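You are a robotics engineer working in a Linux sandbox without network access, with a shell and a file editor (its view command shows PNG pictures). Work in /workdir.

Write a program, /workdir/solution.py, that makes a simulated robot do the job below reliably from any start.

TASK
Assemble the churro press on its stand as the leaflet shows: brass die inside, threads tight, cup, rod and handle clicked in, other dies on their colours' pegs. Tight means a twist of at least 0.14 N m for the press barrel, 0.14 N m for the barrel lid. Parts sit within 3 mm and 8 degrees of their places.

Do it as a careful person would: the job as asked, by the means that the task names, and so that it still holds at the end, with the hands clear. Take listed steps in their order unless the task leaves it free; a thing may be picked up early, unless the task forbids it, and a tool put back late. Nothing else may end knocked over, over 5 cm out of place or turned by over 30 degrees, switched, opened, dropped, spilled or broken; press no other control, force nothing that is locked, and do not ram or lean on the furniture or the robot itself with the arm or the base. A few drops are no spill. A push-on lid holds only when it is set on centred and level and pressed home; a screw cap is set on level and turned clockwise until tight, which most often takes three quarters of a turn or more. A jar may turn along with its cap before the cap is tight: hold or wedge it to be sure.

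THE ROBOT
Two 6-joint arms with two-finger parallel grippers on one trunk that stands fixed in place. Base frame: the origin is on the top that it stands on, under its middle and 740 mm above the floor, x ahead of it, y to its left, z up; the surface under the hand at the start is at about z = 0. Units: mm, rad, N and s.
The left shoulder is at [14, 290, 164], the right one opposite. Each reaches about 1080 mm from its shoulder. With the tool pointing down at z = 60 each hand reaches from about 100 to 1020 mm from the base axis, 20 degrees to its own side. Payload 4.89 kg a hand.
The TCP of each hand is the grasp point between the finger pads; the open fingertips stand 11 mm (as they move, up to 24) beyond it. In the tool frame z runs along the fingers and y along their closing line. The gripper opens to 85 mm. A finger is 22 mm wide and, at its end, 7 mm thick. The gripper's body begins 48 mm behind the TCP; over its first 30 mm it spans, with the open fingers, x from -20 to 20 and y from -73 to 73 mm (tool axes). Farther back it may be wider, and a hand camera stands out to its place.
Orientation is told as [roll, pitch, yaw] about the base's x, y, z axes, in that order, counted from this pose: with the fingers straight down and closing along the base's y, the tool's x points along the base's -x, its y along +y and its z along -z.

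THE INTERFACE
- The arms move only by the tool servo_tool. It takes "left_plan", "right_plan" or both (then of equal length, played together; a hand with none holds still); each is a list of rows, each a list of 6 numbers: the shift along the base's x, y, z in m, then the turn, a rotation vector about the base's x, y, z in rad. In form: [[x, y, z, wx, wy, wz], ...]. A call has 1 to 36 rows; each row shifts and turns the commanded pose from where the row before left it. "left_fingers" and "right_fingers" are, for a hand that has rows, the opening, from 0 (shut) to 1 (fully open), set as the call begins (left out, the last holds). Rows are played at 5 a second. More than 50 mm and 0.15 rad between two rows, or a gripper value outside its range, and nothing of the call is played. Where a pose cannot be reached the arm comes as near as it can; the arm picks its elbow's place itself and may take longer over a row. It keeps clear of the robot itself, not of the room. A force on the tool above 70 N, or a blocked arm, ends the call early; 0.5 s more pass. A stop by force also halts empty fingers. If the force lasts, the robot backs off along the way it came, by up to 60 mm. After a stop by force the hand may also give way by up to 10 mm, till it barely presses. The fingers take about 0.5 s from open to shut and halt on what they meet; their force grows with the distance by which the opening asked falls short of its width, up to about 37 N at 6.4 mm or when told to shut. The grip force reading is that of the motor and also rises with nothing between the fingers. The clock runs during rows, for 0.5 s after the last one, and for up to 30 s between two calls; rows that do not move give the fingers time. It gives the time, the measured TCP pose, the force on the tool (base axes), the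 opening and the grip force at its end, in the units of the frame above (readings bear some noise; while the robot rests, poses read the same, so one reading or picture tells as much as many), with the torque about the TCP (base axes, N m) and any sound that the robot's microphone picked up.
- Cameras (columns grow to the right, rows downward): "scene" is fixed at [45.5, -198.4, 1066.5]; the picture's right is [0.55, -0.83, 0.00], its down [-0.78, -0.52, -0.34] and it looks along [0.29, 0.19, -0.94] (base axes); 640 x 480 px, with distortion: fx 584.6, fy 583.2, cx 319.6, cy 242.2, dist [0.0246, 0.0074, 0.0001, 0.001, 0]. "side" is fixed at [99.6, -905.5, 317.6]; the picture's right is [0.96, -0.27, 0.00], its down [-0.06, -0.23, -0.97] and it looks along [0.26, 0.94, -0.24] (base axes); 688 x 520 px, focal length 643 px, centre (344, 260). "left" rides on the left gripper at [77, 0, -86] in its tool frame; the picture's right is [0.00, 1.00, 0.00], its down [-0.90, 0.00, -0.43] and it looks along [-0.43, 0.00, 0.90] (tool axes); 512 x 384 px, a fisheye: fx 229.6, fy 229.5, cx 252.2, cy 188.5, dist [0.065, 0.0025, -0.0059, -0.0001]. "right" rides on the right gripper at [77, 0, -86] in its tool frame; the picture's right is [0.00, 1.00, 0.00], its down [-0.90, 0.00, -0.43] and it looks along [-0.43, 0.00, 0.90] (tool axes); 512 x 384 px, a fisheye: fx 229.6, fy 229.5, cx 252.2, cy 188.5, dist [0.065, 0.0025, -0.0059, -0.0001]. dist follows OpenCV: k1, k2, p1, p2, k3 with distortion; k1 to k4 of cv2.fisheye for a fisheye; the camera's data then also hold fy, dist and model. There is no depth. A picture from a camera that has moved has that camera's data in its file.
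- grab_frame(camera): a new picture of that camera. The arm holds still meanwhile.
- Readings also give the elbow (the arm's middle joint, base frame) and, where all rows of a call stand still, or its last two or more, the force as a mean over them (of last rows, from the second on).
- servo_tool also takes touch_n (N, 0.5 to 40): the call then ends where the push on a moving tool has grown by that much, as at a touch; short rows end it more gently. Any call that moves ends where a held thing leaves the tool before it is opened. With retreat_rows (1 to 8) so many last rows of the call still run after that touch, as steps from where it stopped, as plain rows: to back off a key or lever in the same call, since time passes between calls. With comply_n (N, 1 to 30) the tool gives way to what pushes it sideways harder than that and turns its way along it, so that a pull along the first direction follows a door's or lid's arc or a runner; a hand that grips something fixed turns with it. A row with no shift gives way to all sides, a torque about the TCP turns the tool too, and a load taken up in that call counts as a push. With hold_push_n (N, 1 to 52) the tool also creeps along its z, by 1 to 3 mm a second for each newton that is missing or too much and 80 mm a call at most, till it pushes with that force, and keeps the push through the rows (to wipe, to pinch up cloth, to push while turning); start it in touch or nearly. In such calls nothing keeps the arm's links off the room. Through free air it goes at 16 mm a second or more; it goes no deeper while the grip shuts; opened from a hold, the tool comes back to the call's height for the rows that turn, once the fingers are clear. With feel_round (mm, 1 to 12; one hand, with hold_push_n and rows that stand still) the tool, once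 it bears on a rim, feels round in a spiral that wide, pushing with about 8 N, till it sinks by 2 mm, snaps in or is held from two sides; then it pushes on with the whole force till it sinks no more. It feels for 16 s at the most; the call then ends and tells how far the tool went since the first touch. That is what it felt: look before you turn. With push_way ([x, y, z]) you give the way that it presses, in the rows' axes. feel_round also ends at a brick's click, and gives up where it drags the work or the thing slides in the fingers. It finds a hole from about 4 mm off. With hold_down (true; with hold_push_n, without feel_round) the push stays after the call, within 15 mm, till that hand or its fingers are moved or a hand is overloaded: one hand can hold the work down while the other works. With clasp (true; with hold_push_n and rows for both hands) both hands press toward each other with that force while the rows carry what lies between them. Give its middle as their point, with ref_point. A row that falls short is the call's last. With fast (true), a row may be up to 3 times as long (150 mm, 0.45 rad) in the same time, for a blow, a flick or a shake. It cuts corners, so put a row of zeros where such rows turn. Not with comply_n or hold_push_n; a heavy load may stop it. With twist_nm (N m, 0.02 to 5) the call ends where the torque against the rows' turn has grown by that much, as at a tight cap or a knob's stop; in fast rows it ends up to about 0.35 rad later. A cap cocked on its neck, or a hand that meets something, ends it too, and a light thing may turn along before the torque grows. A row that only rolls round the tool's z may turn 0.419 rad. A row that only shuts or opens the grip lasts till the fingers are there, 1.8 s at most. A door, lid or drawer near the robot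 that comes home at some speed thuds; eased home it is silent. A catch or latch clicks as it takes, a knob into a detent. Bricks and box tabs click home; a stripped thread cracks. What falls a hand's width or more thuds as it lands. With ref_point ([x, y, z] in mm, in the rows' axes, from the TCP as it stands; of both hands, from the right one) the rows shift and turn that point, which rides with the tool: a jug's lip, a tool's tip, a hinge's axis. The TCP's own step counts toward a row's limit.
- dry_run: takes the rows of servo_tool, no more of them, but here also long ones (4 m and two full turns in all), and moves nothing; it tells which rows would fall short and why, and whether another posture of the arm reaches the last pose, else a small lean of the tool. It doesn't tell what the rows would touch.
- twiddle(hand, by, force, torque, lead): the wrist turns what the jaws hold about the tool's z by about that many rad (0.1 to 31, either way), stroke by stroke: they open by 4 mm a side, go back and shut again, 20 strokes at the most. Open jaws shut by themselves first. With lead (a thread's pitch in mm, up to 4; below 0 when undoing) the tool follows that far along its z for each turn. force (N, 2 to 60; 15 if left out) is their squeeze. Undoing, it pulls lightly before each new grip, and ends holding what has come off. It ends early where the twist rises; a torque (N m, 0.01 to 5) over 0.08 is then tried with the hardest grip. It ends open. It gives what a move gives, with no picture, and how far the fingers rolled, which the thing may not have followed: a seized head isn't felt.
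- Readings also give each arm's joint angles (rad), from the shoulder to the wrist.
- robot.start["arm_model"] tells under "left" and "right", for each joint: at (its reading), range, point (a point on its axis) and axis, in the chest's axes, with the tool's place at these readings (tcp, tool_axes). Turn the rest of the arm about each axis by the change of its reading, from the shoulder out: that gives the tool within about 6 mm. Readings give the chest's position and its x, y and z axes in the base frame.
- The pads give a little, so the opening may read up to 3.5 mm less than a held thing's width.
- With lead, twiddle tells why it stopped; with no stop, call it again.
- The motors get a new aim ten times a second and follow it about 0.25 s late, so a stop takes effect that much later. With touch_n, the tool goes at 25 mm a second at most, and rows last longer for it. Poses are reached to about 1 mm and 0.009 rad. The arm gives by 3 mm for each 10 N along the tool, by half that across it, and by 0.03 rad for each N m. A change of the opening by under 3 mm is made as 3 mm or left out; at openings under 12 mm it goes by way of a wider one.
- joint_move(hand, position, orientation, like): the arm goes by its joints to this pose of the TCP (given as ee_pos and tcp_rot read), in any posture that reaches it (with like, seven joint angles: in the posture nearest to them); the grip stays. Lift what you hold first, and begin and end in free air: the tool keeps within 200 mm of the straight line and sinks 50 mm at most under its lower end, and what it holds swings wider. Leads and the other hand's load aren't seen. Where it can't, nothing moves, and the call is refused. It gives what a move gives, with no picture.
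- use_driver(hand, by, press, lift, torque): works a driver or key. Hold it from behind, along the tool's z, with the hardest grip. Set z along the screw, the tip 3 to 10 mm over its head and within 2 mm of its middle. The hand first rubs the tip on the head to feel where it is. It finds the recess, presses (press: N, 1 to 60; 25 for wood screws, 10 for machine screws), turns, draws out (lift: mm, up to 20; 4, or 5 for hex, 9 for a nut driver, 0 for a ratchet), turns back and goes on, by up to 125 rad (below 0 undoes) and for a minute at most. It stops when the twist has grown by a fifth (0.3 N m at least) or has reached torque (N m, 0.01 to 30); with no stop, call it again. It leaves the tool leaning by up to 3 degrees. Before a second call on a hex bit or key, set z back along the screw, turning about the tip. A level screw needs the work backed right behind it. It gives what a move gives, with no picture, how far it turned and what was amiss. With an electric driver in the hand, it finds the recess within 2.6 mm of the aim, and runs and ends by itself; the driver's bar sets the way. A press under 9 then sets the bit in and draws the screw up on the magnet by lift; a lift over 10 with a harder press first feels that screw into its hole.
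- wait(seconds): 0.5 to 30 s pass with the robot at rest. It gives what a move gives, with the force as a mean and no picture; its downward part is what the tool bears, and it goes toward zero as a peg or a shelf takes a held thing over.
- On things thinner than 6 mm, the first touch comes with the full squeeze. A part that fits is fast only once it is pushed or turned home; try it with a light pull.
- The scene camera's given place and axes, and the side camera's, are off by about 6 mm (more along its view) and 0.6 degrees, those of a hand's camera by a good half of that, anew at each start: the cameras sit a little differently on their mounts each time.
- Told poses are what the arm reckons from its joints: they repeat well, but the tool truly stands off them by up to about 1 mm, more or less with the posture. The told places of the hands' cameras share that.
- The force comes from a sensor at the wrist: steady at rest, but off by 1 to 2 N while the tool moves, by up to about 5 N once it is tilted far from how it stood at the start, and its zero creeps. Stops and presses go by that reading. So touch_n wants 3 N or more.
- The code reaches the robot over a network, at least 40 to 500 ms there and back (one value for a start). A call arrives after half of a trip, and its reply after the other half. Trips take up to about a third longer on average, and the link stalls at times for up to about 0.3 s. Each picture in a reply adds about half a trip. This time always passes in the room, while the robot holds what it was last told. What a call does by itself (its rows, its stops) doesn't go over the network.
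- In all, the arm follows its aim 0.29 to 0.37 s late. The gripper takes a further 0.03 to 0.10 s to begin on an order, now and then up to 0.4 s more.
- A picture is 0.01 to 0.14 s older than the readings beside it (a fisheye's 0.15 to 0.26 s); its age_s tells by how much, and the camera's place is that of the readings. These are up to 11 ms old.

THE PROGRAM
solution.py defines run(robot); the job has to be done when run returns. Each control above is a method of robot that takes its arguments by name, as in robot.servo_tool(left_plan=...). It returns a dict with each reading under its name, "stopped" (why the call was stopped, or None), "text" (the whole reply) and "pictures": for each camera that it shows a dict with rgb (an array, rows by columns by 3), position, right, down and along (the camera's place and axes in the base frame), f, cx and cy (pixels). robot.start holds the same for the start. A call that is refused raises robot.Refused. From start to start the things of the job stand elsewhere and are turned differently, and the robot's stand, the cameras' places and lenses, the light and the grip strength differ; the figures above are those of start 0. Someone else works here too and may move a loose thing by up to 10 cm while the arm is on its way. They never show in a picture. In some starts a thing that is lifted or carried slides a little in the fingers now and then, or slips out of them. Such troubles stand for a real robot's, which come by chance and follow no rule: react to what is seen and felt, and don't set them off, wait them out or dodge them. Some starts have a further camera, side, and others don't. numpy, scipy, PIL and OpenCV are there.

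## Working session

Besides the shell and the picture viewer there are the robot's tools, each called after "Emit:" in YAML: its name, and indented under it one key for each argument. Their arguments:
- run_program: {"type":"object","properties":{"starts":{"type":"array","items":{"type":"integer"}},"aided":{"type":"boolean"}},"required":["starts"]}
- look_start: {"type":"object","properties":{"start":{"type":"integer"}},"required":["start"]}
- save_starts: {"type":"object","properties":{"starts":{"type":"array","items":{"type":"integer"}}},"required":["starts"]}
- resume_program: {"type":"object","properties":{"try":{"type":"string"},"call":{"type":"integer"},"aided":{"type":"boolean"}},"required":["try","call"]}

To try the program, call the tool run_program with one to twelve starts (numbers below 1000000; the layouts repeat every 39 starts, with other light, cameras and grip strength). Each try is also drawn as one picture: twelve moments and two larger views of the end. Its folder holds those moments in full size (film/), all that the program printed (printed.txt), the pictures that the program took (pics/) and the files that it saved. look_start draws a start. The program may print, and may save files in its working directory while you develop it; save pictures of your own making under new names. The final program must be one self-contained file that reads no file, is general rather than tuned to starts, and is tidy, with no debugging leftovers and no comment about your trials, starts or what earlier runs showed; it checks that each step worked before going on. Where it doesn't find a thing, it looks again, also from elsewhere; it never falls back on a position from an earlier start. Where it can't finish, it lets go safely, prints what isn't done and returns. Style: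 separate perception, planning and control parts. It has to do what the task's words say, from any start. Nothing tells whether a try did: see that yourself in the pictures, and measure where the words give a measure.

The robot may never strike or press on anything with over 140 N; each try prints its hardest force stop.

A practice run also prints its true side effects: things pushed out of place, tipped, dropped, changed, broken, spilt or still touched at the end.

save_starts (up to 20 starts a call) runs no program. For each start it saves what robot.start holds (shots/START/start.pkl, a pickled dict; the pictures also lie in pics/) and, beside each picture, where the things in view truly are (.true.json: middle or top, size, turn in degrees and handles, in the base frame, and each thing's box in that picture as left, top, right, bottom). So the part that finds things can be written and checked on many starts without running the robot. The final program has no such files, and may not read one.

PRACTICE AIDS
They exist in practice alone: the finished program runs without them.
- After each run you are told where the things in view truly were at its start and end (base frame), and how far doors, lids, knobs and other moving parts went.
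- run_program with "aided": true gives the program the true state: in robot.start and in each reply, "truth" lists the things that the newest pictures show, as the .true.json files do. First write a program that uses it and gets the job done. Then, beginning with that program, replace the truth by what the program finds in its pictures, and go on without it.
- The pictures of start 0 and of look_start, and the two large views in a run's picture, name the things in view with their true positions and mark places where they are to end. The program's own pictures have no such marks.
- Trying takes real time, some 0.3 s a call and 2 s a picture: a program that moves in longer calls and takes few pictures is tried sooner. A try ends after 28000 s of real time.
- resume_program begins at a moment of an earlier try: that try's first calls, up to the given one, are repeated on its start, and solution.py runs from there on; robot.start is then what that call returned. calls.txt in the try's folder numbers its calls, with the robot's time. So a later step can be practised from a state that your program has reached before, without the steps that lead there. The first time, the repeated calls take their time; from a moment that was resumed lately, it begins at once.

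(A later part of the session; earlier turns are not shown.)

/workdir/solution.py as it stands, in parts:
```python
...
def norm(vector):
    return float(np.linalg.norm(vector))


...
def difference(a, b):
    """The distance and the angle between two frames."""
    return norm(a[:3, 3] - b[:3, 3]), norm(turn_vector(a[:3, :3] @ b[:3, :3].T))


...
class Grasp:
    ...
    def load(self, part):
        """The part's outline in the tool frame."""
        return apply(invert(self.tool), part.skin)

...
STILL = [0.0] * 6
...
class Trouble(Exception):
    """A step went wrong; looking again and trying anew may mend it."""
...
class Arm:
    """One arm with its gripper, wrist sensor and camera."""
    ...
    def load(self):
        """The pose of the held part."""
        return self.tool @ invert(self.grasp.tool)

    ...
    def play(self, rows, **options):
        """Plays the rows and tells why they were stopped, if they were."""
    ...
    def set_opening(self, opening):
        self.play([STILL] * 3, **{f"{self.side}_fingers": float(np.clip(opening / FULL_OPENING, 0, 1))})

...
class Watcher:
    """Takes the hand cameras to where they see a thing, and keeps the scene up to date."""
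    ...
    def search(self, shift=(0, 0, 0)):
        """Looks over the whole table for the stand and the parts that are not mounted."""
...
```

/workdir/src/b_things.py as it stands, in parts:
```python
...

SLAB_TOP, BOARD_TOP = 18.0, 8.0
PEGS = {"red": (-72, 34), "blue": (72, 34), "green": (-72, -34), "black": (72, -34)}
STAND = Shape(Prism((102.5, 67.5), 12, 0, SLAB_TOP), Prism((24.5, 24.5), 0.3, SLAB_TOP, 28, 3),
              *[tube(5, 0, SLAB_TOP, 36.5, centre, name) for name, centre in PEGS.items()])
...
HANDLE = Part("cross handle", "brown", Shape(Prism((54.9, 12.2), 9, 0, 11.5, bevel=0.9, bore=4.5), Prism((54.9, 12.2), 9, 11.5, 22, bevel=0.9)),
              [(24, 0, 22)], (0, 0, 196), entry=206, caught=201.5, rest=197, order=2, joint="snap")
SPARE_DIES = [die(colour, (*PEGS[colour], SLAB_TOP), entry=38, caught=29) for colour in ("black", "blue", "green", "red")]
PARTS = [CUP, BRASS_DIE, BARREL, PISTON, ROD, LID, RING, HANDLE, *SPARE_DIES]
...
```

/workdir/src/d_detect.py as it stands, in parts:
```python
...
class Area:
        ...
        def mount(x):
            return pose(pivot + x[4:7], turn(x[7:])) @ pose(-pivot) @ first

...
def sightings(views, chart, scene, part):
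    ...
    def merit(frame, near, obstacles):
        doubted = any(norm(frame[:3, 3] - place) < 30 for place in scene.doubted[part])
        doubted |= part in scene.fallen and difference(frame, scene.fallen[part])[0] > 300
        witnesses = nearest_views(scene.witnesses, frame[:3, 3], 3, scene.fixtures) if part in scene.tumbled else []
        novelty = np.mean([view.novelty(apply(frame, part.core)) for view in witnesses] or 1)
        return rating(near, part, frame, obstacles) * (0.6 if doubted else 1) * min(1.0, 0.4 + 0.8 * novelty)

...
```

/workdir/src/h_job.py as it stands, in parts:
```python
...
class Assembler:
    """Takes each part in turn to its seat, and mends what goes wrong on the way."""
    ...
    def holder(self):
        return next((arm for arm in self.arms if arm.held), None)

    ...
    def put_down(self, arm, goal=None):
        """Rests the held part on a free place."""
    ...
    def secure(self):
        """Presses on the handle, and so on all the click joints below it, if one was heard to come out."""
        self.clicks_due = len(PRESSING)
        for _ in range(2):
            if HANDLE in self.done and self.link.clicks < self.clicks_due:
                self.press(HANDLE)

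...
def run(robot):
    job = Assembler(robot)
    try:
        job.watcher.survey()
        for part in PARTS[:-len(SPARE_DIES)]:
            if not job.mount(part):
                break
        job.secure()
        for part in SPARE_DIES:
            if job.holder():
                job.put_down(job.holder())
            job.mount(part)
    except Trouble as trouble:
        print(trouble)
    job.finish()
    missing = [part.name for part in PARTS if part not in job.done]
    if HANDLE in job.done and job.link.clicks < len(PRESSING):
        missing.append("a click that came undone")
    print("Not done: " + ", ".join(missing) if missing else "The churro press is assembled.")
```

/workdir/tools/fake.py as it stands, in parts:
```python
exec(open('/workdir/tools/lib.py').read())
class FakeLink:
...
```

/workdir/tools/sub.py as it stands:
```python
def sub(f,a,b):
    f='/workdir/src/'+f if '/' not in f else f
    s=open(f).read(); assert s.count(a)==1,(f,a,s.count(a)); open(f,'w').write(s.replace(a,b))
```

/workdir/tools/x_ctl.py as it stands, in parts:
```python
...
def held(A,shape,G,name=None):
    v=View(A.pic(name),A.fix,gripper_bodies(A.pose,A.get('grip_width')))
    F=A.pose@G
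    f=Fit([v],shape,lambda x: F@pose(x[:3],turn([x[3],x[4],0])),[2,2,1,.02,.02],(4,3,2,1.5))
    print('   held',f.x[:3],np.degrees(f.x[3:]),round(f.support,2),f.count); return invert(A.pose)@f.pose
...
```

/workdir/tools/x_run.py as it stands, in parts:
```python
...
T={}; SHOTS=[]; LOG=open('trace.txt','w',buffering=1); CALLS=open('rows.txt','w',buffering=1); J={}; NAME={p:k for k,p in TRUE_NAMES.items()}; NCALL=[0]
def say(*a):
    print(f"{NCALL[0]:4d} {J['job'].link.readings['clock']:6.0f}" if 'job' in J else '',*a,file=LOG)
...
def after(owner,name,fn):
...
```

View /workdir/view/h7.png

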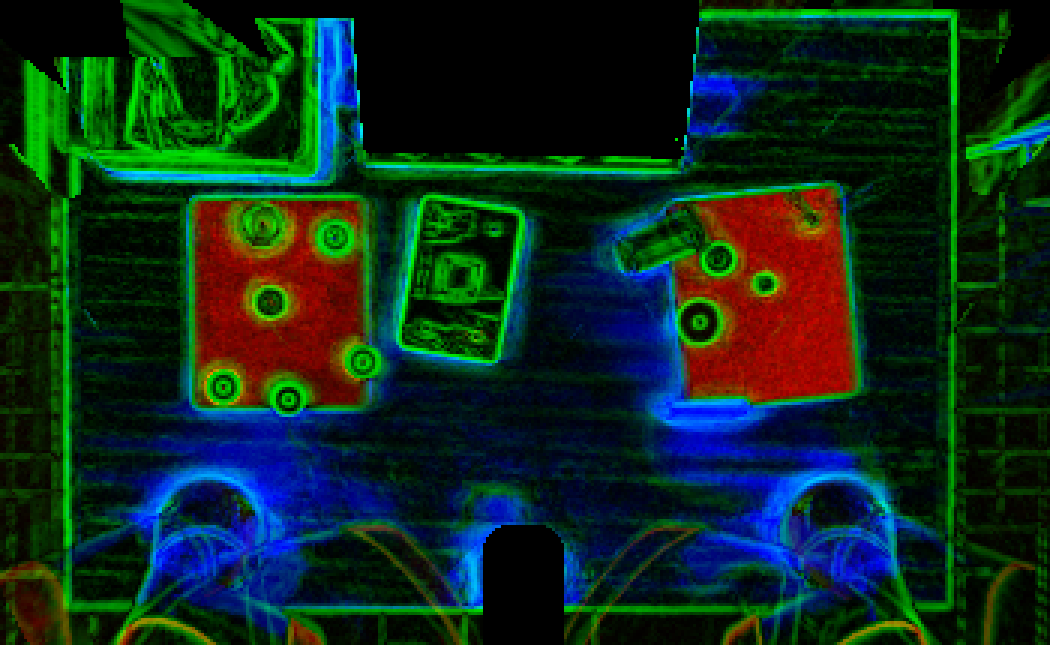

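```bash
cd /workdir; cat > /tmp/e.py <<'E'
import sys; sys.path.insert(0,'/workdir/tools')
from sub import sub
sub('d_detect.py',"""        doubted |= part in scene.fallen and difference(frame, scene.fallen[part])[0] > 300
""","""        doubted |= difference(frame, scene.fallen[part])[0] > 300 if part in scene.fallen else frame[0, 3] > WORK_DEPTH
""")
sub('b_things.py',"""SLAB_TOP, BOARD_TOP = 18.0, 8.0
""","""SLAB_TOP, BOARD_TOP = 18.0, 8.0
WORK_DEPTH = 610.0   # the leaflet and other things stand behind the work
""")
sub('h_job.py',"""        for part in PARTS[:-len(SPARE_DIES)]:
            if not job.mount(part):
                break
        job.secure()
        for part in SPARE_DIES:
            if job.holder():
                job.put_down(job.holder())
            job.mount(part)
""","""        for part in PARTS:
            if not job.mount(part):
                break
            if part is HANDLE:
                job.secure()
""")
sub('h_job.py',"""            if HANDLE in self.done and self.link.clicks < self.clicks_due:""","""            if self.link.clicks < self.clicks_due:""")
E
python3 /tmp/e.py
cat > tools/x_drop2.py <<'E'

# ---- practice only: lets parts fall once on their way, then goes on with the job
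import re
START=int(re.search(r'start(\d+)',os.getcwd()).group(1)) if 'start' in os.getcwd() else 0
RNG=np.random.default_rng(START+1000); DROPS=set()
_follow=Arm.follow
def follow(self,tools,pace,rest=0):
    if self.held and J.get('budget') is not None:
        tools=np.array(tools); P=np.vstack([self.aim[:3,3],tools[:,:3,3]]); run=np.cumsum(np.linalg.norm(np.diff(P,axis=0),axis=1))
        if run[-1]>J['budget']:
            k=int(np.searchsorted(run,J['budget'])); J['budget']=None
            _follow(self,tools[:k+1],pace,0); say('DROP',self.held.name,np.round(self.load[:3,3]))
            self.play([STILL]*3,**{self.side+'_fingers':min((self.grasp.width+5)/85,1)}); self.set_opening(0)
            raise Trouble('let fall')
        J['budget']-=run[-1]
    _follow(self,tools,pace,rest)
Arm.follow=follow
_pick=Assembler.pick
def pick(self,part,goal,picks):
    arm=_pick(self,part,goal,picks)
    if part in DROPS:
        DROPS.discard(part); J['budget']=RNG.uniform(0.15,1.0)*norm(goal.frame[:3,3]+Z*goal.rise-arm.load[:3,3])
    return arm
Assembler.pick=pick
E
cat >> tools/x_run.py <<'E'
after(Assembler,'note_losses',lambda r,j: None)
_locate=Watcher.locate
def locate(self,part):
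    try: return _locate(self,part)
    finally:
        t=T.get(NAME[part])
        if t and part in self.scene.tumbled: say('   truly',t['centre'],'yaw',t['yaw'],'tilt',t['tilt'])
Watcher.locate=locate
E
tools/xb.sh; cat tools/x_drop2.py >> solution.py; echo 'DROPS.update((CUP,PISTON,ROD,LID,RING,HANDLE))' >> solution.py; python3 -m py_compile solution.py; cat tools/fake.py
```

```text
exec(open('/workdir/tools/lib.py').read())
class FakeLink:
    def __init__(s,start=0):
        s.readings=dict(pickle.load(open(f'/workdir/shots/{start}/start.pkl','rb'))); s.sounds=[]
class FJ: pass
def fake(run,part,start=None):
    start=int(run.split('start')[1])%39 if start is None else start
    j=FJ(); j.link=FakeLink(start if start<29 else 0); j.arms=[Arm(j.link,'left'),Arm(j.link,'right')]; j.arms[0].other,j.arms[1].other=j.arms[::-1]
    S=pickle.load(open(f'/workdir/runs/{run}/state_{part}.pkl','rb'))
    sc=load_state(S,Scene())
    for a,m,aim in zip(j.arms,S['mounts'],S['aims']): a.mount=m; a.aim=aim
    j.scene=sc; j.T=S['T']
    return j
def names(bodies): return ['table']+[{id(STAND):'stand',id(BOARD):'board',id(MAST):'mast',id(LEAFLET):'leaflet',id(LEAFLET_FACE):'face',**{id(p.shape):p.name for p in PARTS}}.get(id(s),type(s).__name__) for s,f in bodies]
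def report(arm,tool,opening,bodies,load=np.zeros((0,3))):
    P=Posture(arm.base,tool[None]); g=gaps(*P.spheres(opening,load),bodies)[0]
    return f"{np.round(tool[:3,3])} z{np.round(tool[:3,2],2)} roll {P.roll[0]:.2f} ease {P.ease[0]:.2f} "+' '.join(f'{n}:{x:.1f}' for n,x in zip(names(bodies),g) if x<29)
```

Emit:
run_program:
  starts: [22,23,24,26]
  aided: true

```text
start 22: the program ran to its end; ended at 2190 s after 999 calls; force stops 0; side effects: none; picture: runs/026_start22/film.png
truly, at the start (base frame, mm): marble stand middle [269.0, -3.0, 19.0], turned 9.0 degrees; red churro die middle [84.0, 233.0, 7.0], turned -101.0 degrees; green churro die middle [467.0, 231.0, 14.0], turned 145.0 degrees; blue churro die middle [302.0, 421.0, 15.0], turned -164.0 degrees; black churro die middle [330.0, 352.0, 15.0], turned -157.0 degrees; brass churro die middle [314.0, 222.0, 12.0], turned 4.0 degrees; piston middle [534.0, -412.0, 18.0], turned -76.0 degrees; buffer ring middle [399.0, -406.0, 16.0], turned 61.0 degrees; nozzle cup middle [470.0, 372.0, 23.0], turned -89.0 degrees; press barrel middle [445.0, -283.0, 35.0], turned 161.0 degrees; piston rod middle [470.0, -390.0, 76.0], turned -90.0 degrees; barrel lid middle [376.0, -287.0, 17.0], turned 96.0 degrees; cross handle middle [158.0, -217.0, 11.0], turned -50.0 degrees; churro press leaflet middle [651.0, -52.0, 133.0], turned -95.0 degrees; churro press board middle [375.0, -315.0, 10.0], turned -90.0 degrees
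truly, at the end (base frame, mm): marble stand middle [269.0, -3.0, 19.0], turned 9.0 degrees; red churro die middle [193.0, 19.0, 26.0], turned 133.0 degrees; green churro die middle [204.0, -48.0, 26.0], turned -74.0 degrees; blue churro die middle [335.0, 42.0, 26.0], turned -34.0 degrees; black churro die middle [345.0, -26.0, 26.0], turned -163.0 degrees; brass churro die middle [269.0, -3.0, 50.0], turned -17.0 degrees; piston middle [268.0, -3.0, 70.0], turned -23.0 degrees; buffer ring middle [269.0, -4.0, 164.0], turned 130.0 degrees; nozzle cup middle [269.0, -3.0, 34.0], turned -172.0 degrees; press barrel middle [269.0, -3.0, 94.0], turned 109.0 degrees; piston rod middle [268.0, -3.0, 139.0], turned 8.0 degrees; barrel lid middle [269.0, -3.0, 148.0], turned 145.0 degrees; cross handle middle [268.0, -3.0, 207.0], turned 9.0 degrees; churro press board middle [371.0, 351.0, 4.0], turned -89.0 degrees; churro press board middle [375.0, -315.0, 10.0], turned -90.0 degrees; yellow t-shirt middle [668.0, 436.0, 36.0], its own corners (two of the hem, then the upper outer ends) [[589.0, 431.0, 5.0], [661.0, 440.0, 5.0], [718.0, 338.0, 5.0], [613.0, 512.0, 5.0]], the middle of its top edge [752.0, 415.0, 9.0], 20% lying open
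nozzle cup: let fall
nozzle cup: the left arm was stopped: stopped in row 4 (left hand): the held thing left the tool; the commanded pose is now the measured one
piston: let fall
piston rod: let fall
barrel lid: let fall
buffer ring: let fall
cross handle: let fall
The churro press is assembled.

start 23: the program ran to its end; ended at 2162 s after 820 calls; force stops 0; side effects: none; picture: runs/026_start23/film.png
truly, at the start (base frame, mm): marble stand middle [410.0, -71.0, 19.0], turned 90.0 degrees; red churro die middle [267.0, 131.0, 15.0], turned 45.0 degrees; green churro die middle [414.0, 165.0, 15.0], turned -80.0 degrees; blue churro die middle [268.0, 298.0, 15.0], turned -140.0 degrees; black churro die middle [348.0, 242.0, 15.0], turned -89.0 degrees; brass churro die middle [494.0, 118.0, 13.0], turned -132.0 degrees; piston middle [408.0, -344.0, 21.0], turned -12.0 degrees; buffer ring middle [355.0, -346.0, 16.0], turned 119.0 degrees; nozzle cup middle [448.0, 253.0, 23.0], turned -89.0 degrees; press barrel middle [516.0, -361.0, 32.0], turned -39.0 degrees; piston rod middle [417.0, -509.0, 76.0], turned -102.0 degrees; barrel lid middle [341.0, -545.0, 15.0], turned -19.0 degrees; cross handle middle [257.0, -336.0, 19.0], turned -107.0 degrees; churro press leaflet middle [670.0, -80.0, 133.0], turned -90.0 degrees; churro press board middle [340.0, -416.0, 10.0], turned -102.0 degrees
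truly, at the end (base frame, mm): marble stand middle [410.0, -71.0, 19.0], turned 90.0 degrees; red churro die middle [267.0, 131.0, 15.0], turned 45.0 degrees; green churro die middle [397.0, 169.0, 15.0], turned -80.0 degrees; blue churro die middle [268.0, 298.0, 15.0], turned -140.0 degrees; black churro die middle [348.0, 242.0, 15.0], turned -89.0 degrees; brass churro die middle [410.0, -72.0, 50.0], turned -149.0 degrees; piston middle [410.0, -71.0, 70.0], turned 24.0 degrees; buffer ring middle [355.0, -346.0, 16.0], turned 119.0 degrees; nozzle cup middle [410.0, -71.0, 34.0], turned -91.0 degrees; press barrel middle [410.0, -71.0, 94.0], turned -31.0 degrees; piston rod middle [199.0, -158.0, 7.0], turned -91.0 degrees; barrel lid middle [341.0, -545.0, 15.0], turned -19.0 degrees; cross handle middle [257.0, -336.0, 19.0], turned -107.0 degrees; churro press board middle [340.0, -416.0, 10.0], turned -102.0 degrees; yellow t-shirt middle [666.0, 347.0, 36.0], its own corners (two of the hem, then the upper outer ends) [[587.0, 338.0, 5.0], [659.0, 351.0, 5.0], [720.0, 251.0, 5.0], [607.0, 420.0, 5.0]], the middle of its top edge [751.0, 329.0, 9.0], 20% lying open; washing basin middle [663.0, 337.0, 30.0], turned -87.0 degrees
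nozzle cup: let fall
nozzle cup: the left arm was stopped: stopped in row 4 (left hand): the held thing left the tool; the commanded pose is now the measured one
piston: let fall
piston rod: the right arm was stopped: stopped in row 11 (right hand): the held thing left the tool; the commanded pose is now the measured one
piston rod: it has moved
piston rod: it has moved
piston rod: it has moved
piston rod: it has moved
piston rod: it has moved
piston rod: it has moved
piston rod: it is not to be seen
piston rod: it is not to be seen
Not done: piston rod, barrel lid, buffer ring, cross handle, black die, blue die, green die, red die

start 24: the program ran to its end; ended at 2497 s after 1140 calls; force stops 0; side effects: none; picture: runs/026_start24/film.png
truly, at the start (base frame, mm): marble stand middle [380.0, 5.0, 19.0], turned -154.0 degrees; red churro die middle [253.0, 328.0, 15.0], turned 1.0 degrees; green churro die middle [343.0, 224.0, 15.0], turned 68.0 degrees; blue churro die middle [332.0, 346.0, 15.0], turned 80.0 degrees; black churro die middle [338.0, 420.0, 15.0], turned 89.0 degrees; brass churro die middle [473.0, 240.0, 15.0], turned -123.0 degrees; piston middle [421.0, -427.0, 18.0], turned -70.0 degrees; buffer ring middle [353.0, -348.0, 16.0], turned 141.0 degrees; nozzle cup middle [475.0, 355.0, 23.0], turned -90.0 degrees; press barrel middle [475.0, -196.0, 34.0], turned 12.0 degrees; piston rod middle [479.0, -375.0, 76.0], turned -92.0 degrees; barrel lid middle [384.0, -232.0, 17.0], turned -92.0 degrees; cross handle middle [266.0, -206.0, 19.0], turned 115.0 degrees; churro press leaflet middle [675.0, 30.0, 133.0], turned -88.0 degrees; churro press board middle [387.0, -297.0, 10.0], turned -92.0 degrees; churro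 press board middle [375.0, 335.0, 4.0], turned -90.0 degrees
truly, at the end (base frame, mm): marble stand middle [380.0, 5.0, 19.0], turned -154.0 degrees; red churro die middle [253.0, 328.0, 15.0], turned 1.0 degrees; green churro die middle [343.0, 224.0, 15.0], turned 68.0 degrees; blue churro die middle [332.0, 346.0, 15.0], turned 80.0 degrees; black churro die middle [338.0, 420.0, 15.0], turned 89.0 degrees; brass churro die middle [380.0, 5.0, 50.0], turned -157.0 degrees; piston middle [381.0, 5.0, 70.0], turned -13.0 degrees; buffer ring middle [353.0, -348.0, 16.0], turned 141.0 degrees; nozzle cup middle [380.0, 5.0, 34.0], turned -155.0 degrees; press barrel middle [380.0, 5.0, 94.0], turned -99.0 degrees; piston rod middle [199.0, 160.0, 7.0], turned 84.0 degrees; barrel lid middle [384.0, -232.0, 17.0], turned -92.0 degrees; cross handle middle [266.0, -206.0, 19.0], turned 115.0 degrees; churro press board middle [375.0, 335.0, 4.0], turned -90.0 degrees; yellow t-shirt middle [670.0, 425.0, 36.0], its own corners (two of the hem, then the upper outer ends) [[591.0, 422.0, 5.0], [663.0, 430.0, 5.0], [716.0, 325.0, 5.0], [617.0, 503.0, 5.0]], the middle of its top edge [753.0, 401.0, 9.0], 20% lying open; churro press board middle [387.0, -297.0, 10.0], turned -92.0 degrees
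nozzle cup: let fall
nozzle cup: servo_tool was refused: row 2 steps farther than a row can; nothing moved
nozzle cup: it does not click in
nozzle cup: it does not click in
piston: let fall
piston rod: let fall
piston rod: it has moved
piston rod: it is not to be seen
piston rod: it is not to be seen
piston rod: it is not to be seen
piston rod: it is not to be seen
Not done: piston rod, barrel lid, buffer ring, cross handle, black die, blue die, green die, red die

start 26: the program ran to its end; ended at 2106 s after 1151 calls; force stops 0; side effects: none; picture: runs/026_start26/film.png
truly, at the start (base frame, mm): marble stand middle [343.0, -72.0, 19.0], turned -97.0 degrees; red churro die middle [293.0, 190.0, 15.0], turned -173.0 degrees; green churro die middle [359.0, 153.0, 15.0], turned 127.0 degrees; blue churro die middle [330.0, 319.0, 15.0], turned 176.0 degrees; black churro die middle [297.0, 255.0, 15.0], turned -150.0 degrees; brass churro die middle [466.0, 156.0, 15.0], turned -86.0 degrees; piston middle [372.0, -538.0, 18.0], turned -122.0 degrees; buffer ring middle [493.0, -435.0, 16.0], turned 43.0 degrees; nozzle cup middle [479.0, 257.0, 23.0], turned -90.0 degrees; press barrel middle [522.0, -551.0, 27.0], turned -80.0 degrees; piston rod middle [448.0, -481.0, 76.0], turned -88.0 degrees; barrel lid middle [349.0, -397.0, 17.0], turned 27.0 degrees; cross handle middle [223.0, -299.0, 19.0], turned -11.0 degrees; churro press board middle [350.0, -410.0, 10.0], turned -88.0 degrees; churro press leaflet middle [635.0, -121.0, 133.0], turned -90.0 degrees; churro press board middle [380.0, 236.0, 4.0], turned -90.0 degrees
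truly, at the end (base frame, mm): marble stand middle [343.0, -73.0, 19.0], turned -97.0 degrees; red churro die middle [386.0, -6.0, 26.0], turned 165.0 degrees; green churro die middle [317.0, 3.0, 26.0], turned 98.0 degrees; blue churro die middle [368.0, -148.0, 26.0], turned 108.0 degrees; black churro die middle [300.0, -140.0, 26.0], turned 115.0 degrees; brass churro die middle [343.0, -72.0, 50.0], turned -112.0 degrees; piston middle [343.0, -73.0, 70.0], turned -75.0 degrees; buffer ring middle [342.0, -73.0, 164.0], turned 173.0 degrees; nozzle cup middle [343.0, -73.0, 34.0], turned -99.0 degrees; press barrel middle [343.0, -73.0, 94.0], turned -150.0 degrees; piston rod middle [343.0, -73.0, 139.0], turned -10.0 degrees; barrel lid middle [343.0, -73.0, 148.0], turned 83.0 degrees; cross handle middle [343.0, -73.0, 207.0], turned -97.0 degrees; churro press board middle [350.0, -410.0, 10.0], turned -88.0 degrees; yellow t-shirt middle [673.0, 318.0, 36.0], its own corners (two of the hem, then the upper outer ends) [[594.0, 312.0, 5.0], [666.0, 322.0, 5.0], [723.0, 220.0, 5.0], [617.0, 394.0, 5.0]], the middle of its top edge [757.0, 297.0, 9.0], 20% lying open; churro press board middle [380.0, 236.0, 4.0], turned -90.0 degrees
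nozzle cup: let fall
piston: let fall
piston rod: let fall
barrel lid: let fall
buffer ring: let fall
cross handle: let fall
cross handle: it has moved
cross handle: it has moved
cross handle: it has moved
black die: the left arm was stopped: stopped in row 7 (left hand): the held thing left the tool; the commanded pose is now the measured one
The churro press is assembled.
```

```bash
cd /workdir; sed -n '/===== piston rod/,$p' runs/026_start23/trace.txt | cut -c1-220; echo; sed -n '/===== nozzle/,/===== brass/p;/===== piston rod/,$p' runs/026_start24/trace.txt | cut -c1-200
```

```text
 379    828 ===== piston rod cpu 196
 386    842 locate piston rod 0.49 at [ 417. -509.    8.] d[ 0.3 -0.4 -0.5] tilt 0.0/0 
 386    842 plan_fetch seat True n 528 right w 12 lean 0/0 tcp [  0.    0.  125.5] [3s]
 390    851 confirm True right d[ 0.4  0.1 -0.5] tilt 0.0/0 
 395    861 grip right F[ 0.1  0.4 -0.2] tw 0.00 w 11.9 off [0.4 0.5 0. ] 
 400    870    heard thud
 400    870 !! piston rod: the right arm was stopped: stopped in row 11 (right hand): the held thing left the tool; the commanded pose is now the measured one
 429    909 search red 0.70 0.1/0.0/t0 | blue 0.69 0.4/0.0/t0 | handle 0.68 1.4/0.0/t0 | ring 0.65 0.4/0.0/t0 | green 0.63 0.6/0.0/t0 | black 0.61 0.7/0.0/t0 | lid 0.48 0.6/-1.1/t-2 | rod 0.42 3.4/0.2/t0 [29s]
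 440    960 locate piston rod 0.50 at [ 431. -311.    9.] d[-0.6  0.9  0.4] tilt 91.4/91 [43s]
 440    960    truly [433.0, -244.0, 7.0] yaw -2.0 tilt 91
 440    960 plan_fetch seat False n 68 right w 12 lean 5/165 tcp [22.2 -6.  67.4] [22s]
 444    997 confirm False right d[-0.6  0.9  0.4] tilt 91.4/91 
 444    997 !! piston rod: it has moved
 454   1014 locate piston rod 0.45 at [ 431. -311.    9.] d[-0.5  0.5  0.3] tilt 91.1/91 [27s]
 454   1014    truly [433.0, -244.0, 7.0] yaw -2.0 tilt 91
 454   1014 plan_fetch seat False n 72 right w 12 lean 6/165 tcp [22.2 -6.  67.4] [20s]
 458   1050 confirm False right d[-0.5  0.5  0.3] tilt 91.1/91 
 458   1050 !! piston rod: it has moved
 468   1066 locate piston rod 0.50 at [ 431. -311.    9.] d[-0.3  0.9  0.4] tilt 91.4/91 [13s]
 468   1066    truly [433.0, -244.0, 7.0] yaw -2.0 tilt 91
 468   1066 plan_fetch seat False n 76 right w 12 lean 6/165 tcp [22.2 -6.  67.4] [23s]
 472   1102 confirm False right d[-0.3  0.9  0.4] tilt 91.4/91 
 472   1102 !! piston rod: it has moved
 482   1119 locate piston rod 0.44 at [ 431. -310.    9.] d[-0.3  1.   0.2] tilt 91.1/91 [23s]
 482   1119    truly [433.0, -244.0, 7.0] yaw -2.0 tilt 91
 482   1119 plan_fetch seat False n 72 right w 12 lean 6/165 tcp [22.2 -6.  67.4] [23s]
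 486   1155 confirm False right d[-0.3  1.   0.2] tilt 91.1/91 
 486   1155 !! piston rod: it has moved
 496   1171 locate piston rod 0.49 at [ 431. -311.    9.] d[-0.6  0.8  0.3] tilt 91.1/91 [12s]
 496   1171    truly [433.0, -244.0, 7.0] yaw -2.0 tilt 91
 496   1171 plan_fetch seat False n 72 right w 12 lean 6/165 tcp [22.2 -6.  67.4] [24s]
 500   1207 confirm False right d[-0.6  0.8  0.3] tilt 91.1/91 
 500   1207 !! piston rod: it has moved
 510   1224 locate piston rod 0.45 at [ 431. -311.    9.] d[-0.6  0.6  0.4] tilt 91.0/91 [13s]
 510   1224    truly [433.0, -244.0, 7.0] yaw -2.0 tilt 91
 510   1224 plan_fetch seat False n 72 right w 12 lean 6/165 tcp [22.2 -6.  67.4] [21s]
 514   1260 confirm False right d[-0.6  0.6  0.4] tilt 91.0/91 
 514   1260 !! piston rod: it has moved
 524   1276 locate piston rod 0.52 at [ 431. -310.    9.] d[-0.4  1.   0.2] tilt 91.2/91 [13s]
 524   1276    truly [433.0, -244.0, 7.0] yaw -2.0 tilt 91
 524   1276 plan_fetch seat False n 78 right w 12 lean 7/165 tcp [22.2 -6.  67.4] [25s]
 528   1312 confirm True right d[0.5 1.5 0.2] tilt 91.2/91 
 533   1323 grip right F[1.2 0.3 0.2] tw 0.01 w 11.6 off [ 0.4 -0.7 -0.5] 
 540   1334 find_held plan d[0.8 0.7 0.7] tilt 89.9/90 
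 542   1338 hover True lean 0 true off [-211.   -90.  -112.5] tilt 90 
 544   1343 touch True right F[-1.1 -0.7  1.3] tw 0.00 w 11.6 foot 7.2 
 548   1350 put_down done 
 559   1372 inspect False 0.33 d[144.7  57.1  18.5] tilt 91.5/91 [30s]
 570   1420 missed ['piston rod'] 
 570   1420 doubt piston rod 
 570   1420 inspect False  [30s]
 598   1489 search red 0.70 0.3/0.0/t0 | blue 0.70 0.5/0.0/t0 | handle 0.67 1.8/0.0/t0 | ring 0.65 0.5/0.0/t0 | green 0.65 0.5/0.0/t0 | black 0.62 0.7/0.0/t0 | lid 0.50 0.3/0.7/t-1 | rod 0.36 1.9/0.3/t0 [24s]
 609   1536 doubt piston rod 
 609   1536 inspect False  [17s]
 640   1598 search red 0.71 0.3/0.0/t0 | blue 0.71 0.5/0.0/t0 | handle 0.61 0.9/0.0/t0 | ring 0.63 0.7/0.0/t0 | green 0.64 0.7/0.0/t0 | black 0.61 0.7/0.0/t0 | lid 0.48 0.2/-0.0/t-1 | rod 0.31 680.4/0.1/t0 [35s]
 652   1654 missed ['piston rod'] 
 652   1654 doubt piston rod 
 652   1654 inspect False  [24s]
 682   1720 search red 0.67 0.2/0.0/t0 | blue 0.67 0.3/0.0/t0 | handle 0.64 1.0/0.0/t0 | ring 0.63 0.5/0.0/t0 | green 0.58 0.6/0.0/t0 | black 0.59 0.3/0.0/t0 | lid 0.57 0.6/-1.2/t-1 | rod 0.30 631.9/9.3/t9 [43s]
 694   1775 doubt piston rod 
 694   1775 inspect False  [23s]
 694   1775    truly [199.0, -158.0, 7.0] yaw -91.0 tilt 91
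 694   1775 !! piston rod: it is not to be seen
 722   1838 search red 0.70 0.3/0.0/t0 | blue 0.69 0.4/0.0/t0 | handle 0.68 1.3/0.0/t0 | ring 0.66 0.3/0.0/t0 | green 0.65 0.8/0.0/t0 | black 0.62 0.8/0.0/t0 | lid 0.51 0.7/-1.4/t-2 | rod 0.24 640.4/0.3/t0 [36s]
 734   1893 doubt piston rod 
 734   1893 inspect False  [21s]
 764   1958 search red 0.68 0.2/0.0/t0 | blue 0.71 0.7/0.0/t0 | handle 0.63 1.0/0.0/t0 | ring 0.64 0.7/0.0/t0 | green 0.63 0.5/0.0/t0 | black 0.60 0.8/0.0/t0 | lid 0.48 1.1/-1.9/t-2 | rod 0.30 684.9/0.3/t0 [37s]
 776   2014 missed ['piston rod'] 
 776   2014 doubt piston rod 
 776   2014 inspect False  [26s]
 806   2083 search red 0.65 0.3/0.0/t0 | blue 0.69 0.5/0.0/t0 | handle 0.64 1.4/0.0/t0 | ring 0.65 0.4/0.0/t0 | green 0.59 0.3/0.0/t0 | black 0.59 0.7/0.0/t0 | lid 0.58 0.6/-1.4/t-1 | rod 0.30 632.5/13.6/t-14 [38s]
 818   2138 doubt piston rod 
 818   2138 inspect False  [19s]
 818   2138    truly [199.0, -158.0, 7.0] yaw -91.0 tilt 91
 818   2138 !! piston rod: it is not to be seen
 820   2162 !! Not done: piston rod, barrel lid, buffer ring, cross handle, black die, blue die, green die, red die

  58     91 ===== nozzle cup cpu 46
  64    120 locate nozzle cup 0.61 at [475. 355.   8.] d[-0.3 -0.2  0. ] tilt 0.0/0 yaw 0.2 
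  64    120 plan_fetch seat True n 147 left w 58 lean 0/0 tcp [ 0.  0. 30.] 
  68    128 confirm True left d[-0.7 -0.2  0. ] tilt 0.0/0 yaw 0.2 
  73    136 grip left F[-0.5 -0.3  0. ] tw -0.03 w 58.1 off [0.1 0.1 0.2] 
  75    138 check_foot d[ 0.1 -0.5  0. ] tilt 0.4/0 yaw -1.4 
  78    142 DROP nozzle cup [444. 241.  85.]
  80    145 !! nozzle cup: let fall
 110    175 search lid 0.79 0.3/-0.5/t0 | red 0.74 0.9/0.0/t0 | green 0.71 0.7/0.0/t0 | blue 0.71 0.8/0.0/t0 | black 0.63 0.9/0.0/t0 | ring 0.62 0.2/0.0/t0 | brass 0.50 0.8/0.0/t0 | barrel 0.55 0.6/-0
 122    224 locate nozzle cup 0.52 at [442. 241.  17.] d[-0.4 -0.2  0.6] tilt 25.4/27 yaw -1.5 [65s]
 122    224    truly [436.0, 243.0, 30.0] yaw -110.0 tilt 27
 122    224 plan_fetch seat True n 743 left w 58 lean 15/10 tcp [-0.  -2.3 29.8] [5s]
 126    261 confirm True left d[-0.6 -0.4  0.6] tilt 25.4/27 yaw -1.5 
 131    269 grip left F[0.2 0.3 0.2] tw -0.01 w 58.1 off [ 0.1 -0.6  0.5] 
 133    271 check_foot d[0.3 0.1 0.2] tilt 25.4/27 yaw -37.9 
 138    277 find_held plan d[-0.  -0.5  0.2] tilt 0.3/2 yaw -41.0 
 138    277 check_foot d[-0.  -0.5  0.2] tilt 0.3/2 yaw -41.0 
 138    277 check_press d[0.4 0.1] yaw 0.3 
 140    281 hover True lean 10 true off [ 0.  0. 16.] tilt 2 
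 142    284 touch True left F[0.3 0.5 1. ] tw 0.01 w 58.1 foot 31.0 
 143    286 nestle [382.5   3.5] left F[-1.8  1.5  6. ] tw 0.05 w 58.1 foot 30.7 
 144    288 hop [384.8   3.1] left F[-0.4  0.7  1.1] tw 0.01 w 58.1 foot 30.7 
 145    291 nestle [384.8   3. ] left F[-1.1 -1.9  5.9] tw -0.02 w 58.1 foot 30.4 
 146    292 hop [381.1   4.7] left F[-0.7  0.9  1.1] tw 0.01 w 58.1 foot 30.5 
 147    295 nestle [380.6   4.5] left F[-0.2  2.5  8.1] tw -0.02 w 58.1 foot 30.5 
 148    296 hop [383.1   1.9] left F[-0.6  0.3  0.3] tw 0.00 w 58.1 foot 30.6 
 149    299 nestle [382.3   1.6] left F[0.  1.8 5.3] tw -0.02 w 58.1 foot 30.4 
 150    301 hop [384.6   5.1] left F[0.6 0.4 0.5] tw -0.03 w 58.1 foot 30.6 
 151    303 nestle [383.6   4.5] left F[-0.7 -1.4  5.8] tw 0.01 w 58.1 foot 30.4 
 152    305 hop [382.9   3.9] left F[ 0.1 -0.1  0.6] tw 0.00 w 58.1 foot 30.6 
 153    308 nestle [382.1   4.1] left F[0.6 1.2 6. ] tw -0.08 w 58.1 foot 30.4 
 154    311 twist_about False -0.20 roll 0.03 z 60.4 left F[-1.1  1.5  5.3] tw -0.02 w 58.1 foot 30.3 
 155    314 nestle [382.3   3.9] left F[1.4 2.7 7.2] tw 0.02 w 58.1 foot 30.3 
 156    318 twist_about False 0.40 roll 0.38 z 60.3 left F[-0.9  0.5  4.3] tw 0.00 w 58.1 foot 30.2 
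 157    321 nestle [381.4   6. ] left F[-2.5  2.1  9.1] tw -0.01 w 58.1 foot 30.4 
 158    328 twist_about False 0.55 roll 0.89 z 60.4 left F[0.4 1.9 3.4] tw -0.06 w 58.1 foot 30.3 
 159    330 nestle [381.    9.8] left F[-1.2  1.2  6.3] tw -0.01 w 58.1 foot 30.3 
 162    348 twist_about False -1.50 roll -0.48 z 58.7 left F[-0.6 -0.1  3.4] tw -0.02 w 58.1 foot 28.6 
 165    357 nestle [381.5   3.1] left F[-0.7 -0.1  4.5] tw -0.03 w 58.1 foot 24.2 
 166    357 !! nozzle cup: servo_tool was refused: row 2 steps farther than a row can; nothing moved
 172    363 find_held plan d[-0.1 -0.3 -1.5] tilt 0.0/15 yaw -42.4 SLID [ 0.8  0.  -0.2] rot 16.4 fit d[-0.8 -0.  -1.2] tilt 16.5/15 yaw -41.2 
 172    363 check_press d[0.4 0. ] yaw 0.3 
 175    366 find_held plan d[-0.7  0.2 -1. ] tilt 0.2/2 yaw -41.4 
 175    366 check_press d[ 0.4 -0. ] yaw 0.4 
 177    369 hover True lean 6 true off [ 1.  0. 17.] tilt 2 
 179    372 touch True left F[-0.3  0.3  0.3] tw 0.01 w 58.1 foot 29.8 
 180    375 nestle [379.9   5.8] left F[-2.1  0.   6.1] tw 0.05 w 58.1 foot 29.6 
 181    376 hop [381.5   4.5] left F[-0.2 -0.1  1.5] tw 0.01 w 58.1 foot 29.9 
 182    379 nestle [380.9   4.3] left F[-0.1 -2.8  4.9] tw -0.04 w 58.1 foot 29.7 
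 183    380 hop [377.9   6.2] left F[ 0.  -0.3  0.9] tw -0.02 w 58.1 foot 29.9 
 184    383 nestle [377.2   6.5] left F[-1.1 -2.8  6.9] tw -0.01 w 58.1 foot 29.5 
 185    385 hop [379.9   3.3] left F[-0.9 -0.1  0.7] tw 0.01 w 58.1 foot 29.7 
 186    387 nestle [379.    3.6] left F[-2.3 -0.6  5.6] tw 0.01 w 58.1 foot 29.3 
 187    389 hop [381.3   6.5] left F[-0.4 -0.4  0.5] tw -0.01 w 58.1 foot 29.6 
 188    392 nestle [380.3   6.2] left F[1.7 1.3 5.4] tw -0.06 w 58.1 foot 29.4 
 189    393 hop [379.7   5.3] left F[-0.4 -0.5  0.8] tw 0.02 w 58.1 foot 29.7 
 190    396 nestle [379.1   5.7] left F[-0.5 -0.3  4.9] tw 0.01 w 58.1 foot 29.4 
 191    399 twist_about False -0.20 roll 0.03 z 59.1 left F[-1.9  0.9  3.6] tw 0.05 w 58.1 foot 28.9 
 192    401 nestle [378.3   6.8] left F[-1.2 -0.3  4.5] tw 0.01 w 58.1 foot 29.0 
 193    406 twist_about False 0.40 roll 0.45 z 59.0 left F[-0.1  0.7  4.7] tw -0.02 w 57.6 foot 28.8 
 194    409 nestle [377.8   7.1] left F[-1.   0.2  4.7] tw 0.02 w 57.6 foot 28.8 
 195    415 twist_about False 0.55 roll 1.02 z 59.0 left F[ 0.3 -0.1  1.7] tw 0.00 w 57.6 foot 28.8 
 196    418 nestle [377.7   6.7] left F[-1.1 -0.9  5.8] tw 0.02 w 57.6 foot 28.6 
 199    437 twist_about False -1.50 roll -0.54 z 58.2 left F[ 0.4 -0.5  1.6] tw 0.01 w 57.6 foot 28.0 
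 203    447 nestle [379.4   5.8] left F[-1.5  0.4  5.5] tw 0.05 w 57.6 foot 22.8 
 213    459 check_press d[ 0.4 -0.3] yaw 0.5 
 217    464 touch True left F[0.6 0.  0.9] tw -0.02 w 16.1 
 235    488 push_home 0 left F[-5.1  4.3 51.9] tw -0.10 w 17.2 
 236    490 press False nozzle cup true off [0. 1. 7.] tilt 15 
 236    490 !! nozzle cup: it does not click in
 240    493 check_press d[ 0.1 -0.2] yaw 0.4 
 244    499 touch True left F[ 0.1 -0.5 -0.3] tw -0.01 w 16.1 
 263    523 push_home 0 left F[-8.4  7.5 54.7] tw -0.05 w 17.2 
 264    526 press False nozzle cup true off [0. 1. 6.] tilt 15 
 264    526 !! nozzle cup: it does not click in
 274    543 locate nozzle cup 0.48 at [378.   9.  25.] d[-0.4 -0.  -0.5] tilt 15.0/15 yaw -18.7 [26s]
 274    543    truly [380.0, 6.0, 40.0] yaw -151.0 tilt 15
 274    543 plan_fetch seat True n 802 left w 58 lean 6/10 tcp [ 0.   2.3 29.8] [5s]
 278    579 confirm True left d[-0.6 -0.1 -0.5] tilt 15.0/15 yaw -18.7 
 283    587 grip left F[ 0.5 -0.6  0. ] tw -0.02 w 57.6 off [-0.3  0.1 -0. ] 
 285    589 check_foot d[-0.  -0.5 -1.1] tilt 15.1/15 yaw 0.8 
 288    592 find_held plan d[ 0.5 -0.9 -0.8] tilt 0.5/0 yaw 0.4 
 288    592 check_foot d[ 0.5 -0.9 -0.8] tilt 0.5/0 yaw -1.1 
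 288    592 check_press d[ 0.3 -0.8] yaw 0.5 
 290    595 hover True lean 10 true off [ 1. -1. 17.] tilt 1 
 292    598 touch True left F[ 0.6 -0.3 -0.9] tw -0.02 w 57.6 foot 27.9 
 294    603 nestle [379.6   7.4] left F[-0.4 -0.1  6. ] tw 0.02 w 57.6 foot 21.0 
 304    615 check_press d[ 0.1 -0.2] yaw 0.5 
 308    621 touch True left F[ 0.2 -0.2  0. ] tw 0.01 w 16.5 
 315    631    heard snap
 315    631 push_home 1 left F[-0.3  5.3 16.1] tw -0.01 w 16.7 
 316    633 press True nozzle cup true off [0. 0. 0.] tilt 0 
 316    633 ===== brass die cpu 159
 525    991 ===== piston rod cpu 206
 532   1003 locate piston rod 0.47 at [ 479. -375.    8.] d[ 0.2 -0.2 -0.5] tilt 0.0/0 
 532   1003 plan_fetch seat True n 536 right w 12 lean 0/0 tcp [  0.    0.  125.5] 
 536   1010 confirm True right d[-0.2  0.2 -0.5] tilt 0.0/0 
 541   1018 grip right F[-0.3 -0.2  0.5] tw -0.01 w 12.1 off [-0.2  0.8 -0.9] 
 546   1024 DROP piston rod [ 444. -238.  128.]
 547   1025    heard thud
 548   1026 !! piston rod: let fall
 577   1055 search lid 0.79 0.4/-0.5/t0 | red 0.75 0.7/0.0/t0 | green 0.69 0.6/0.0/t0 | blue 0.71 0.4/0.0/t0 | black 0.64 0.5/0.0/t0 | ring 0.62 0.2/0.0/t0 | handle 0.50 0.6/0.0/t0 | rod 0.41 0.5/-0.6
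 588   1104 locate piston rod 0.44 at [ 440. -226.   17.] d[-0.2  0.7 -1. ] tilt 95.5/96 [76s]
 588   1104    truly [443.0, -160.0, 12.0] yaw 150.0 tilt 96
 588   1104 plan_fetch seat False n 84 right w 12 lean 5/0 tcp [-23.    0.   67.4] [22s]
 592   1138 confirm False right d[-0.2  0.7 -1. ] tilt 95.5/96 
 592   1138 !! piston rod: it has moved
 602   1151 locate piston rod 0.48 at [ 441. -226.   18.] d[ 0.2  0.9 -0.6] tilt 95.3/96 [13s]
 602   1151    truly [443.0, -160.0, 12.0] yaw 150.0 tilt 96
 602   1151 plan_fetch seat False n 100 right w 12 lean 6/165 tcp [22.2 -6.  67.4] [22s]
 606   1185 confirm True right d[-0.   0.9 -0.6] tilt 95.3/96 
 611   1193 grip right F[ 0.1  0.4 -0.2] tw -0.02 w 11.7 off [-0.1 -0.2 -0.2] 
 619   1205 find_held plan d[ 0.3  0.3 -0.8] tilt 90.1/91 
 621   1208 hover True lean 0 true off [-180.   155.  -112.5] tilt 91 
 623   1212 touch True right F[-0.5  0.5  0.8] tw -0.01 w 11.7 foot 7.1 
 627   1218 put_down done 
 641   1243 doubt piston rod 
 641   1243 inspect False  [21s]
 670   1294 search lid 0.78 0.3/-0.5/t0 | red 0.74 0.5/0.0/t0 | green 0.70 0.5/0.0/t0 | blue 0.71 0.5/0.0/t0 | black 0.66 0.6/0.0/t0 | ring 0.63 0.2/0.0/t0 | handle 0.51 1.1/0.0/t0 [38s]
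 681   1342 doubt piston rod 
 681   1342 inspect False  [21s]
 712   1397 search lid 0.78 0.4/-0.5/t0 | red 0.74 0.6/0.0/t0 | green 0.70 0.7/0.0/t0 | blue 0.70 0.9/0.0/t0 | black 0.63 0.9/0.0/t0 | ring 0.63 0.5/0.0/t0 | handle 0.51 0.9/0.0/t0 | rod 0.28 482.1/-0
 724   1449 doubt piston rod 
 724   1449 inspect False  [22s]
 754   1503 search lid 0.78 0.1/-0.5/t0 | red 0.71 0.9/0.0/t0 | green 0.61 0.9/0.0/t0 | blue 0.69 1.1/0.0/t0 | black 0.60 0.8/0.0/t0 | ring 0.60 0.3/0.0/t0 | handle 0.51 0.3/0.0/t0 | rod 0.34 489.2/0.
 766   1554 doubt piston rod 
 766   1554 inspect False  [22s]
 766   1554    truly [199.0, 160.0, 7.0] yaw 84.0 tilt 91
 766   1554 !! piston rod: it is not to be seen
 794   1605 search lid 0.79 0.1/-0.5/t0 | red 0.75 0.6/0.0/t0 | green 0.69 0.4/0.0/t0 | blue 0.71 0.5/0.0/t0 | black 0.64 0.6/0.0/t0 | ring 0.63 0.2/0.0/t0 | handle 0.50 0.2/0.0/t0 | rod 0.28 494.6/0.
 806   1655 doubt piston rod 
 806   1655 inspect False  [27s]
 836   1716 search lid 0.80 0.5/-0.5/t0 | red 0.74 0.7/0.0/t0 | green 0.69 0.8/0.0/t0 | blue 0.70 0.8/0.0/t0 | black 0.62 0.9/0.0/t0 | ring 0.64 0.5/0.0/t0 | handle 0.53 0.6/0.0/t0 | rod 0.30 409.2/2.
 847   1762 doubt piston rod 
 847   1762 inspect False  [27s]
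 877   1820 search lid 0.78 0.3/-0.5/t0 | red 0.72 0.8/0.0/t0 | green 0.63 0.8/0.0/t0 | blue 0.69 1.1/0.0/t0 | black 0.62 0.9/0.0/t0 | ring 0.60 0.3/0.0/t0 | handle 0.53 0.3/0.0/t0 | rod 0.35 476.1/0.
 889   1870 doubt piston rod 
 889   1870 inspect False  [23s]
 889   1870    truly [199.0, 160.0, 7.0] yaw 84.0 tilt 91
 889   1870 !! piston rod: it is not to be seen
 917   1921 search lid 0.78 0.1/-0.5/t0 | red 0.76 0.9/0.0/t0 | green 0.70 0.8/0.0/t0 | blue 0.71 0.9/0.0/t0 | black 0.63 1.0/0.0/t0 | ring 0.62 0.1/0.0/t0 | handle 0.52 0.4/0.0/t0 | rod 0.28 649.4/10
 931   1972 missed ['piston rod'] 
 931   1972 doubt piston rod 
 931   1972 inspect False  [17s]
 961   2019 search lid 0.78 0.0/-0.5/t0 | red 0.76 0.4/0.0/t0 | green 0.68 0.8/0.0/t0 | blue 0.69 0.5/0.0/t0 | black 0.64 0.7/0.0/t0 | ring 0.64 0.2/0.0/t0 | handle 0.53 0.2/0.0/t0 | rod 0.27 480.8/8.
 973   2071 missed ['piston rod'] 
 973   2071 doubt piston rod 
 973   2071 inspect False  [21s]
1003   2123 search lid 0.78 0.2/-0.5/t0 | red 0.72 0.8/0.0/t0 | green 0.63 1.0/0.0/t0 | blue 0.68 1.0/0.0/t0 | black 0.60 0.8/0.0/t0 | ring 0.59 0.2/0.0/t0 | handle 0.52 0.3/0.0/t0 | rod 0.34 474.6/0.
1015   2173 doubt piston rod 
1015   2173 inspect False  [20s]
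1015   2173    truly [199.0, 160.0, 7.0] yaw 84.0 tilt 91
1015   2173 !! piston rod: it is not to be seen
1043   2222 search lid 0.78 0.3/-0.5/t0 | red 0.75 0.7/0.0/t0 | green 0.70 0.5/0.0/t0 | blue 0.70 0.6/0.0/t0 | black 0.63 0.8/0.0/t0 | ring 0.62 0.2/0.0/t0 | handle 0.51 0.6/0.0/t0 | rod 0.32 444.2/0.
1055   2273 doubt piston rod 
1055   2273 inspect False  [18s]
1085   2324 search lid 0.78 0.2/-0.5/t0 | red 0.74 0.5/0.0/t0 | green 0.68 0.7/0.0/t0 | blue 0.69 0.7/0.0/t0 | black 0.63 0.8/0.0/t0 | ring 0.63 0.4/0.0/t0 | handle 0.52 0.5/0.0/t0 | rod 0.31 438.1/0.
1097   2376 doubt piston rod 
1097   2376 inspect False  [22s]
1127   2429 search lid 0.79 0.4/-0.5/t0 | red 0.72 0.6/0.0/t0 | green 0.63 0.6/0.0/t0 | blue 0.69 0.8/0.0/t0 | black 0.61 0.7/0.0/t0 | ring 0.59 0.5/0.0/t0 | handle 0.51 0.6/0.0/t0 | rod 0.33 477.0/-0
1138   2473 doubt piston rod 
1138   2473 inspect False  [20s]
1138   2473    truly [199.0, 160.0, 7.0] yaw 84.0 tilt 91
1138   2473 !! piston rod: it is not to be seen
1140   2497 !! Not done: piston rod, barrel lid, buffer ring, cross handle, black die, blue die, green die, red die
```

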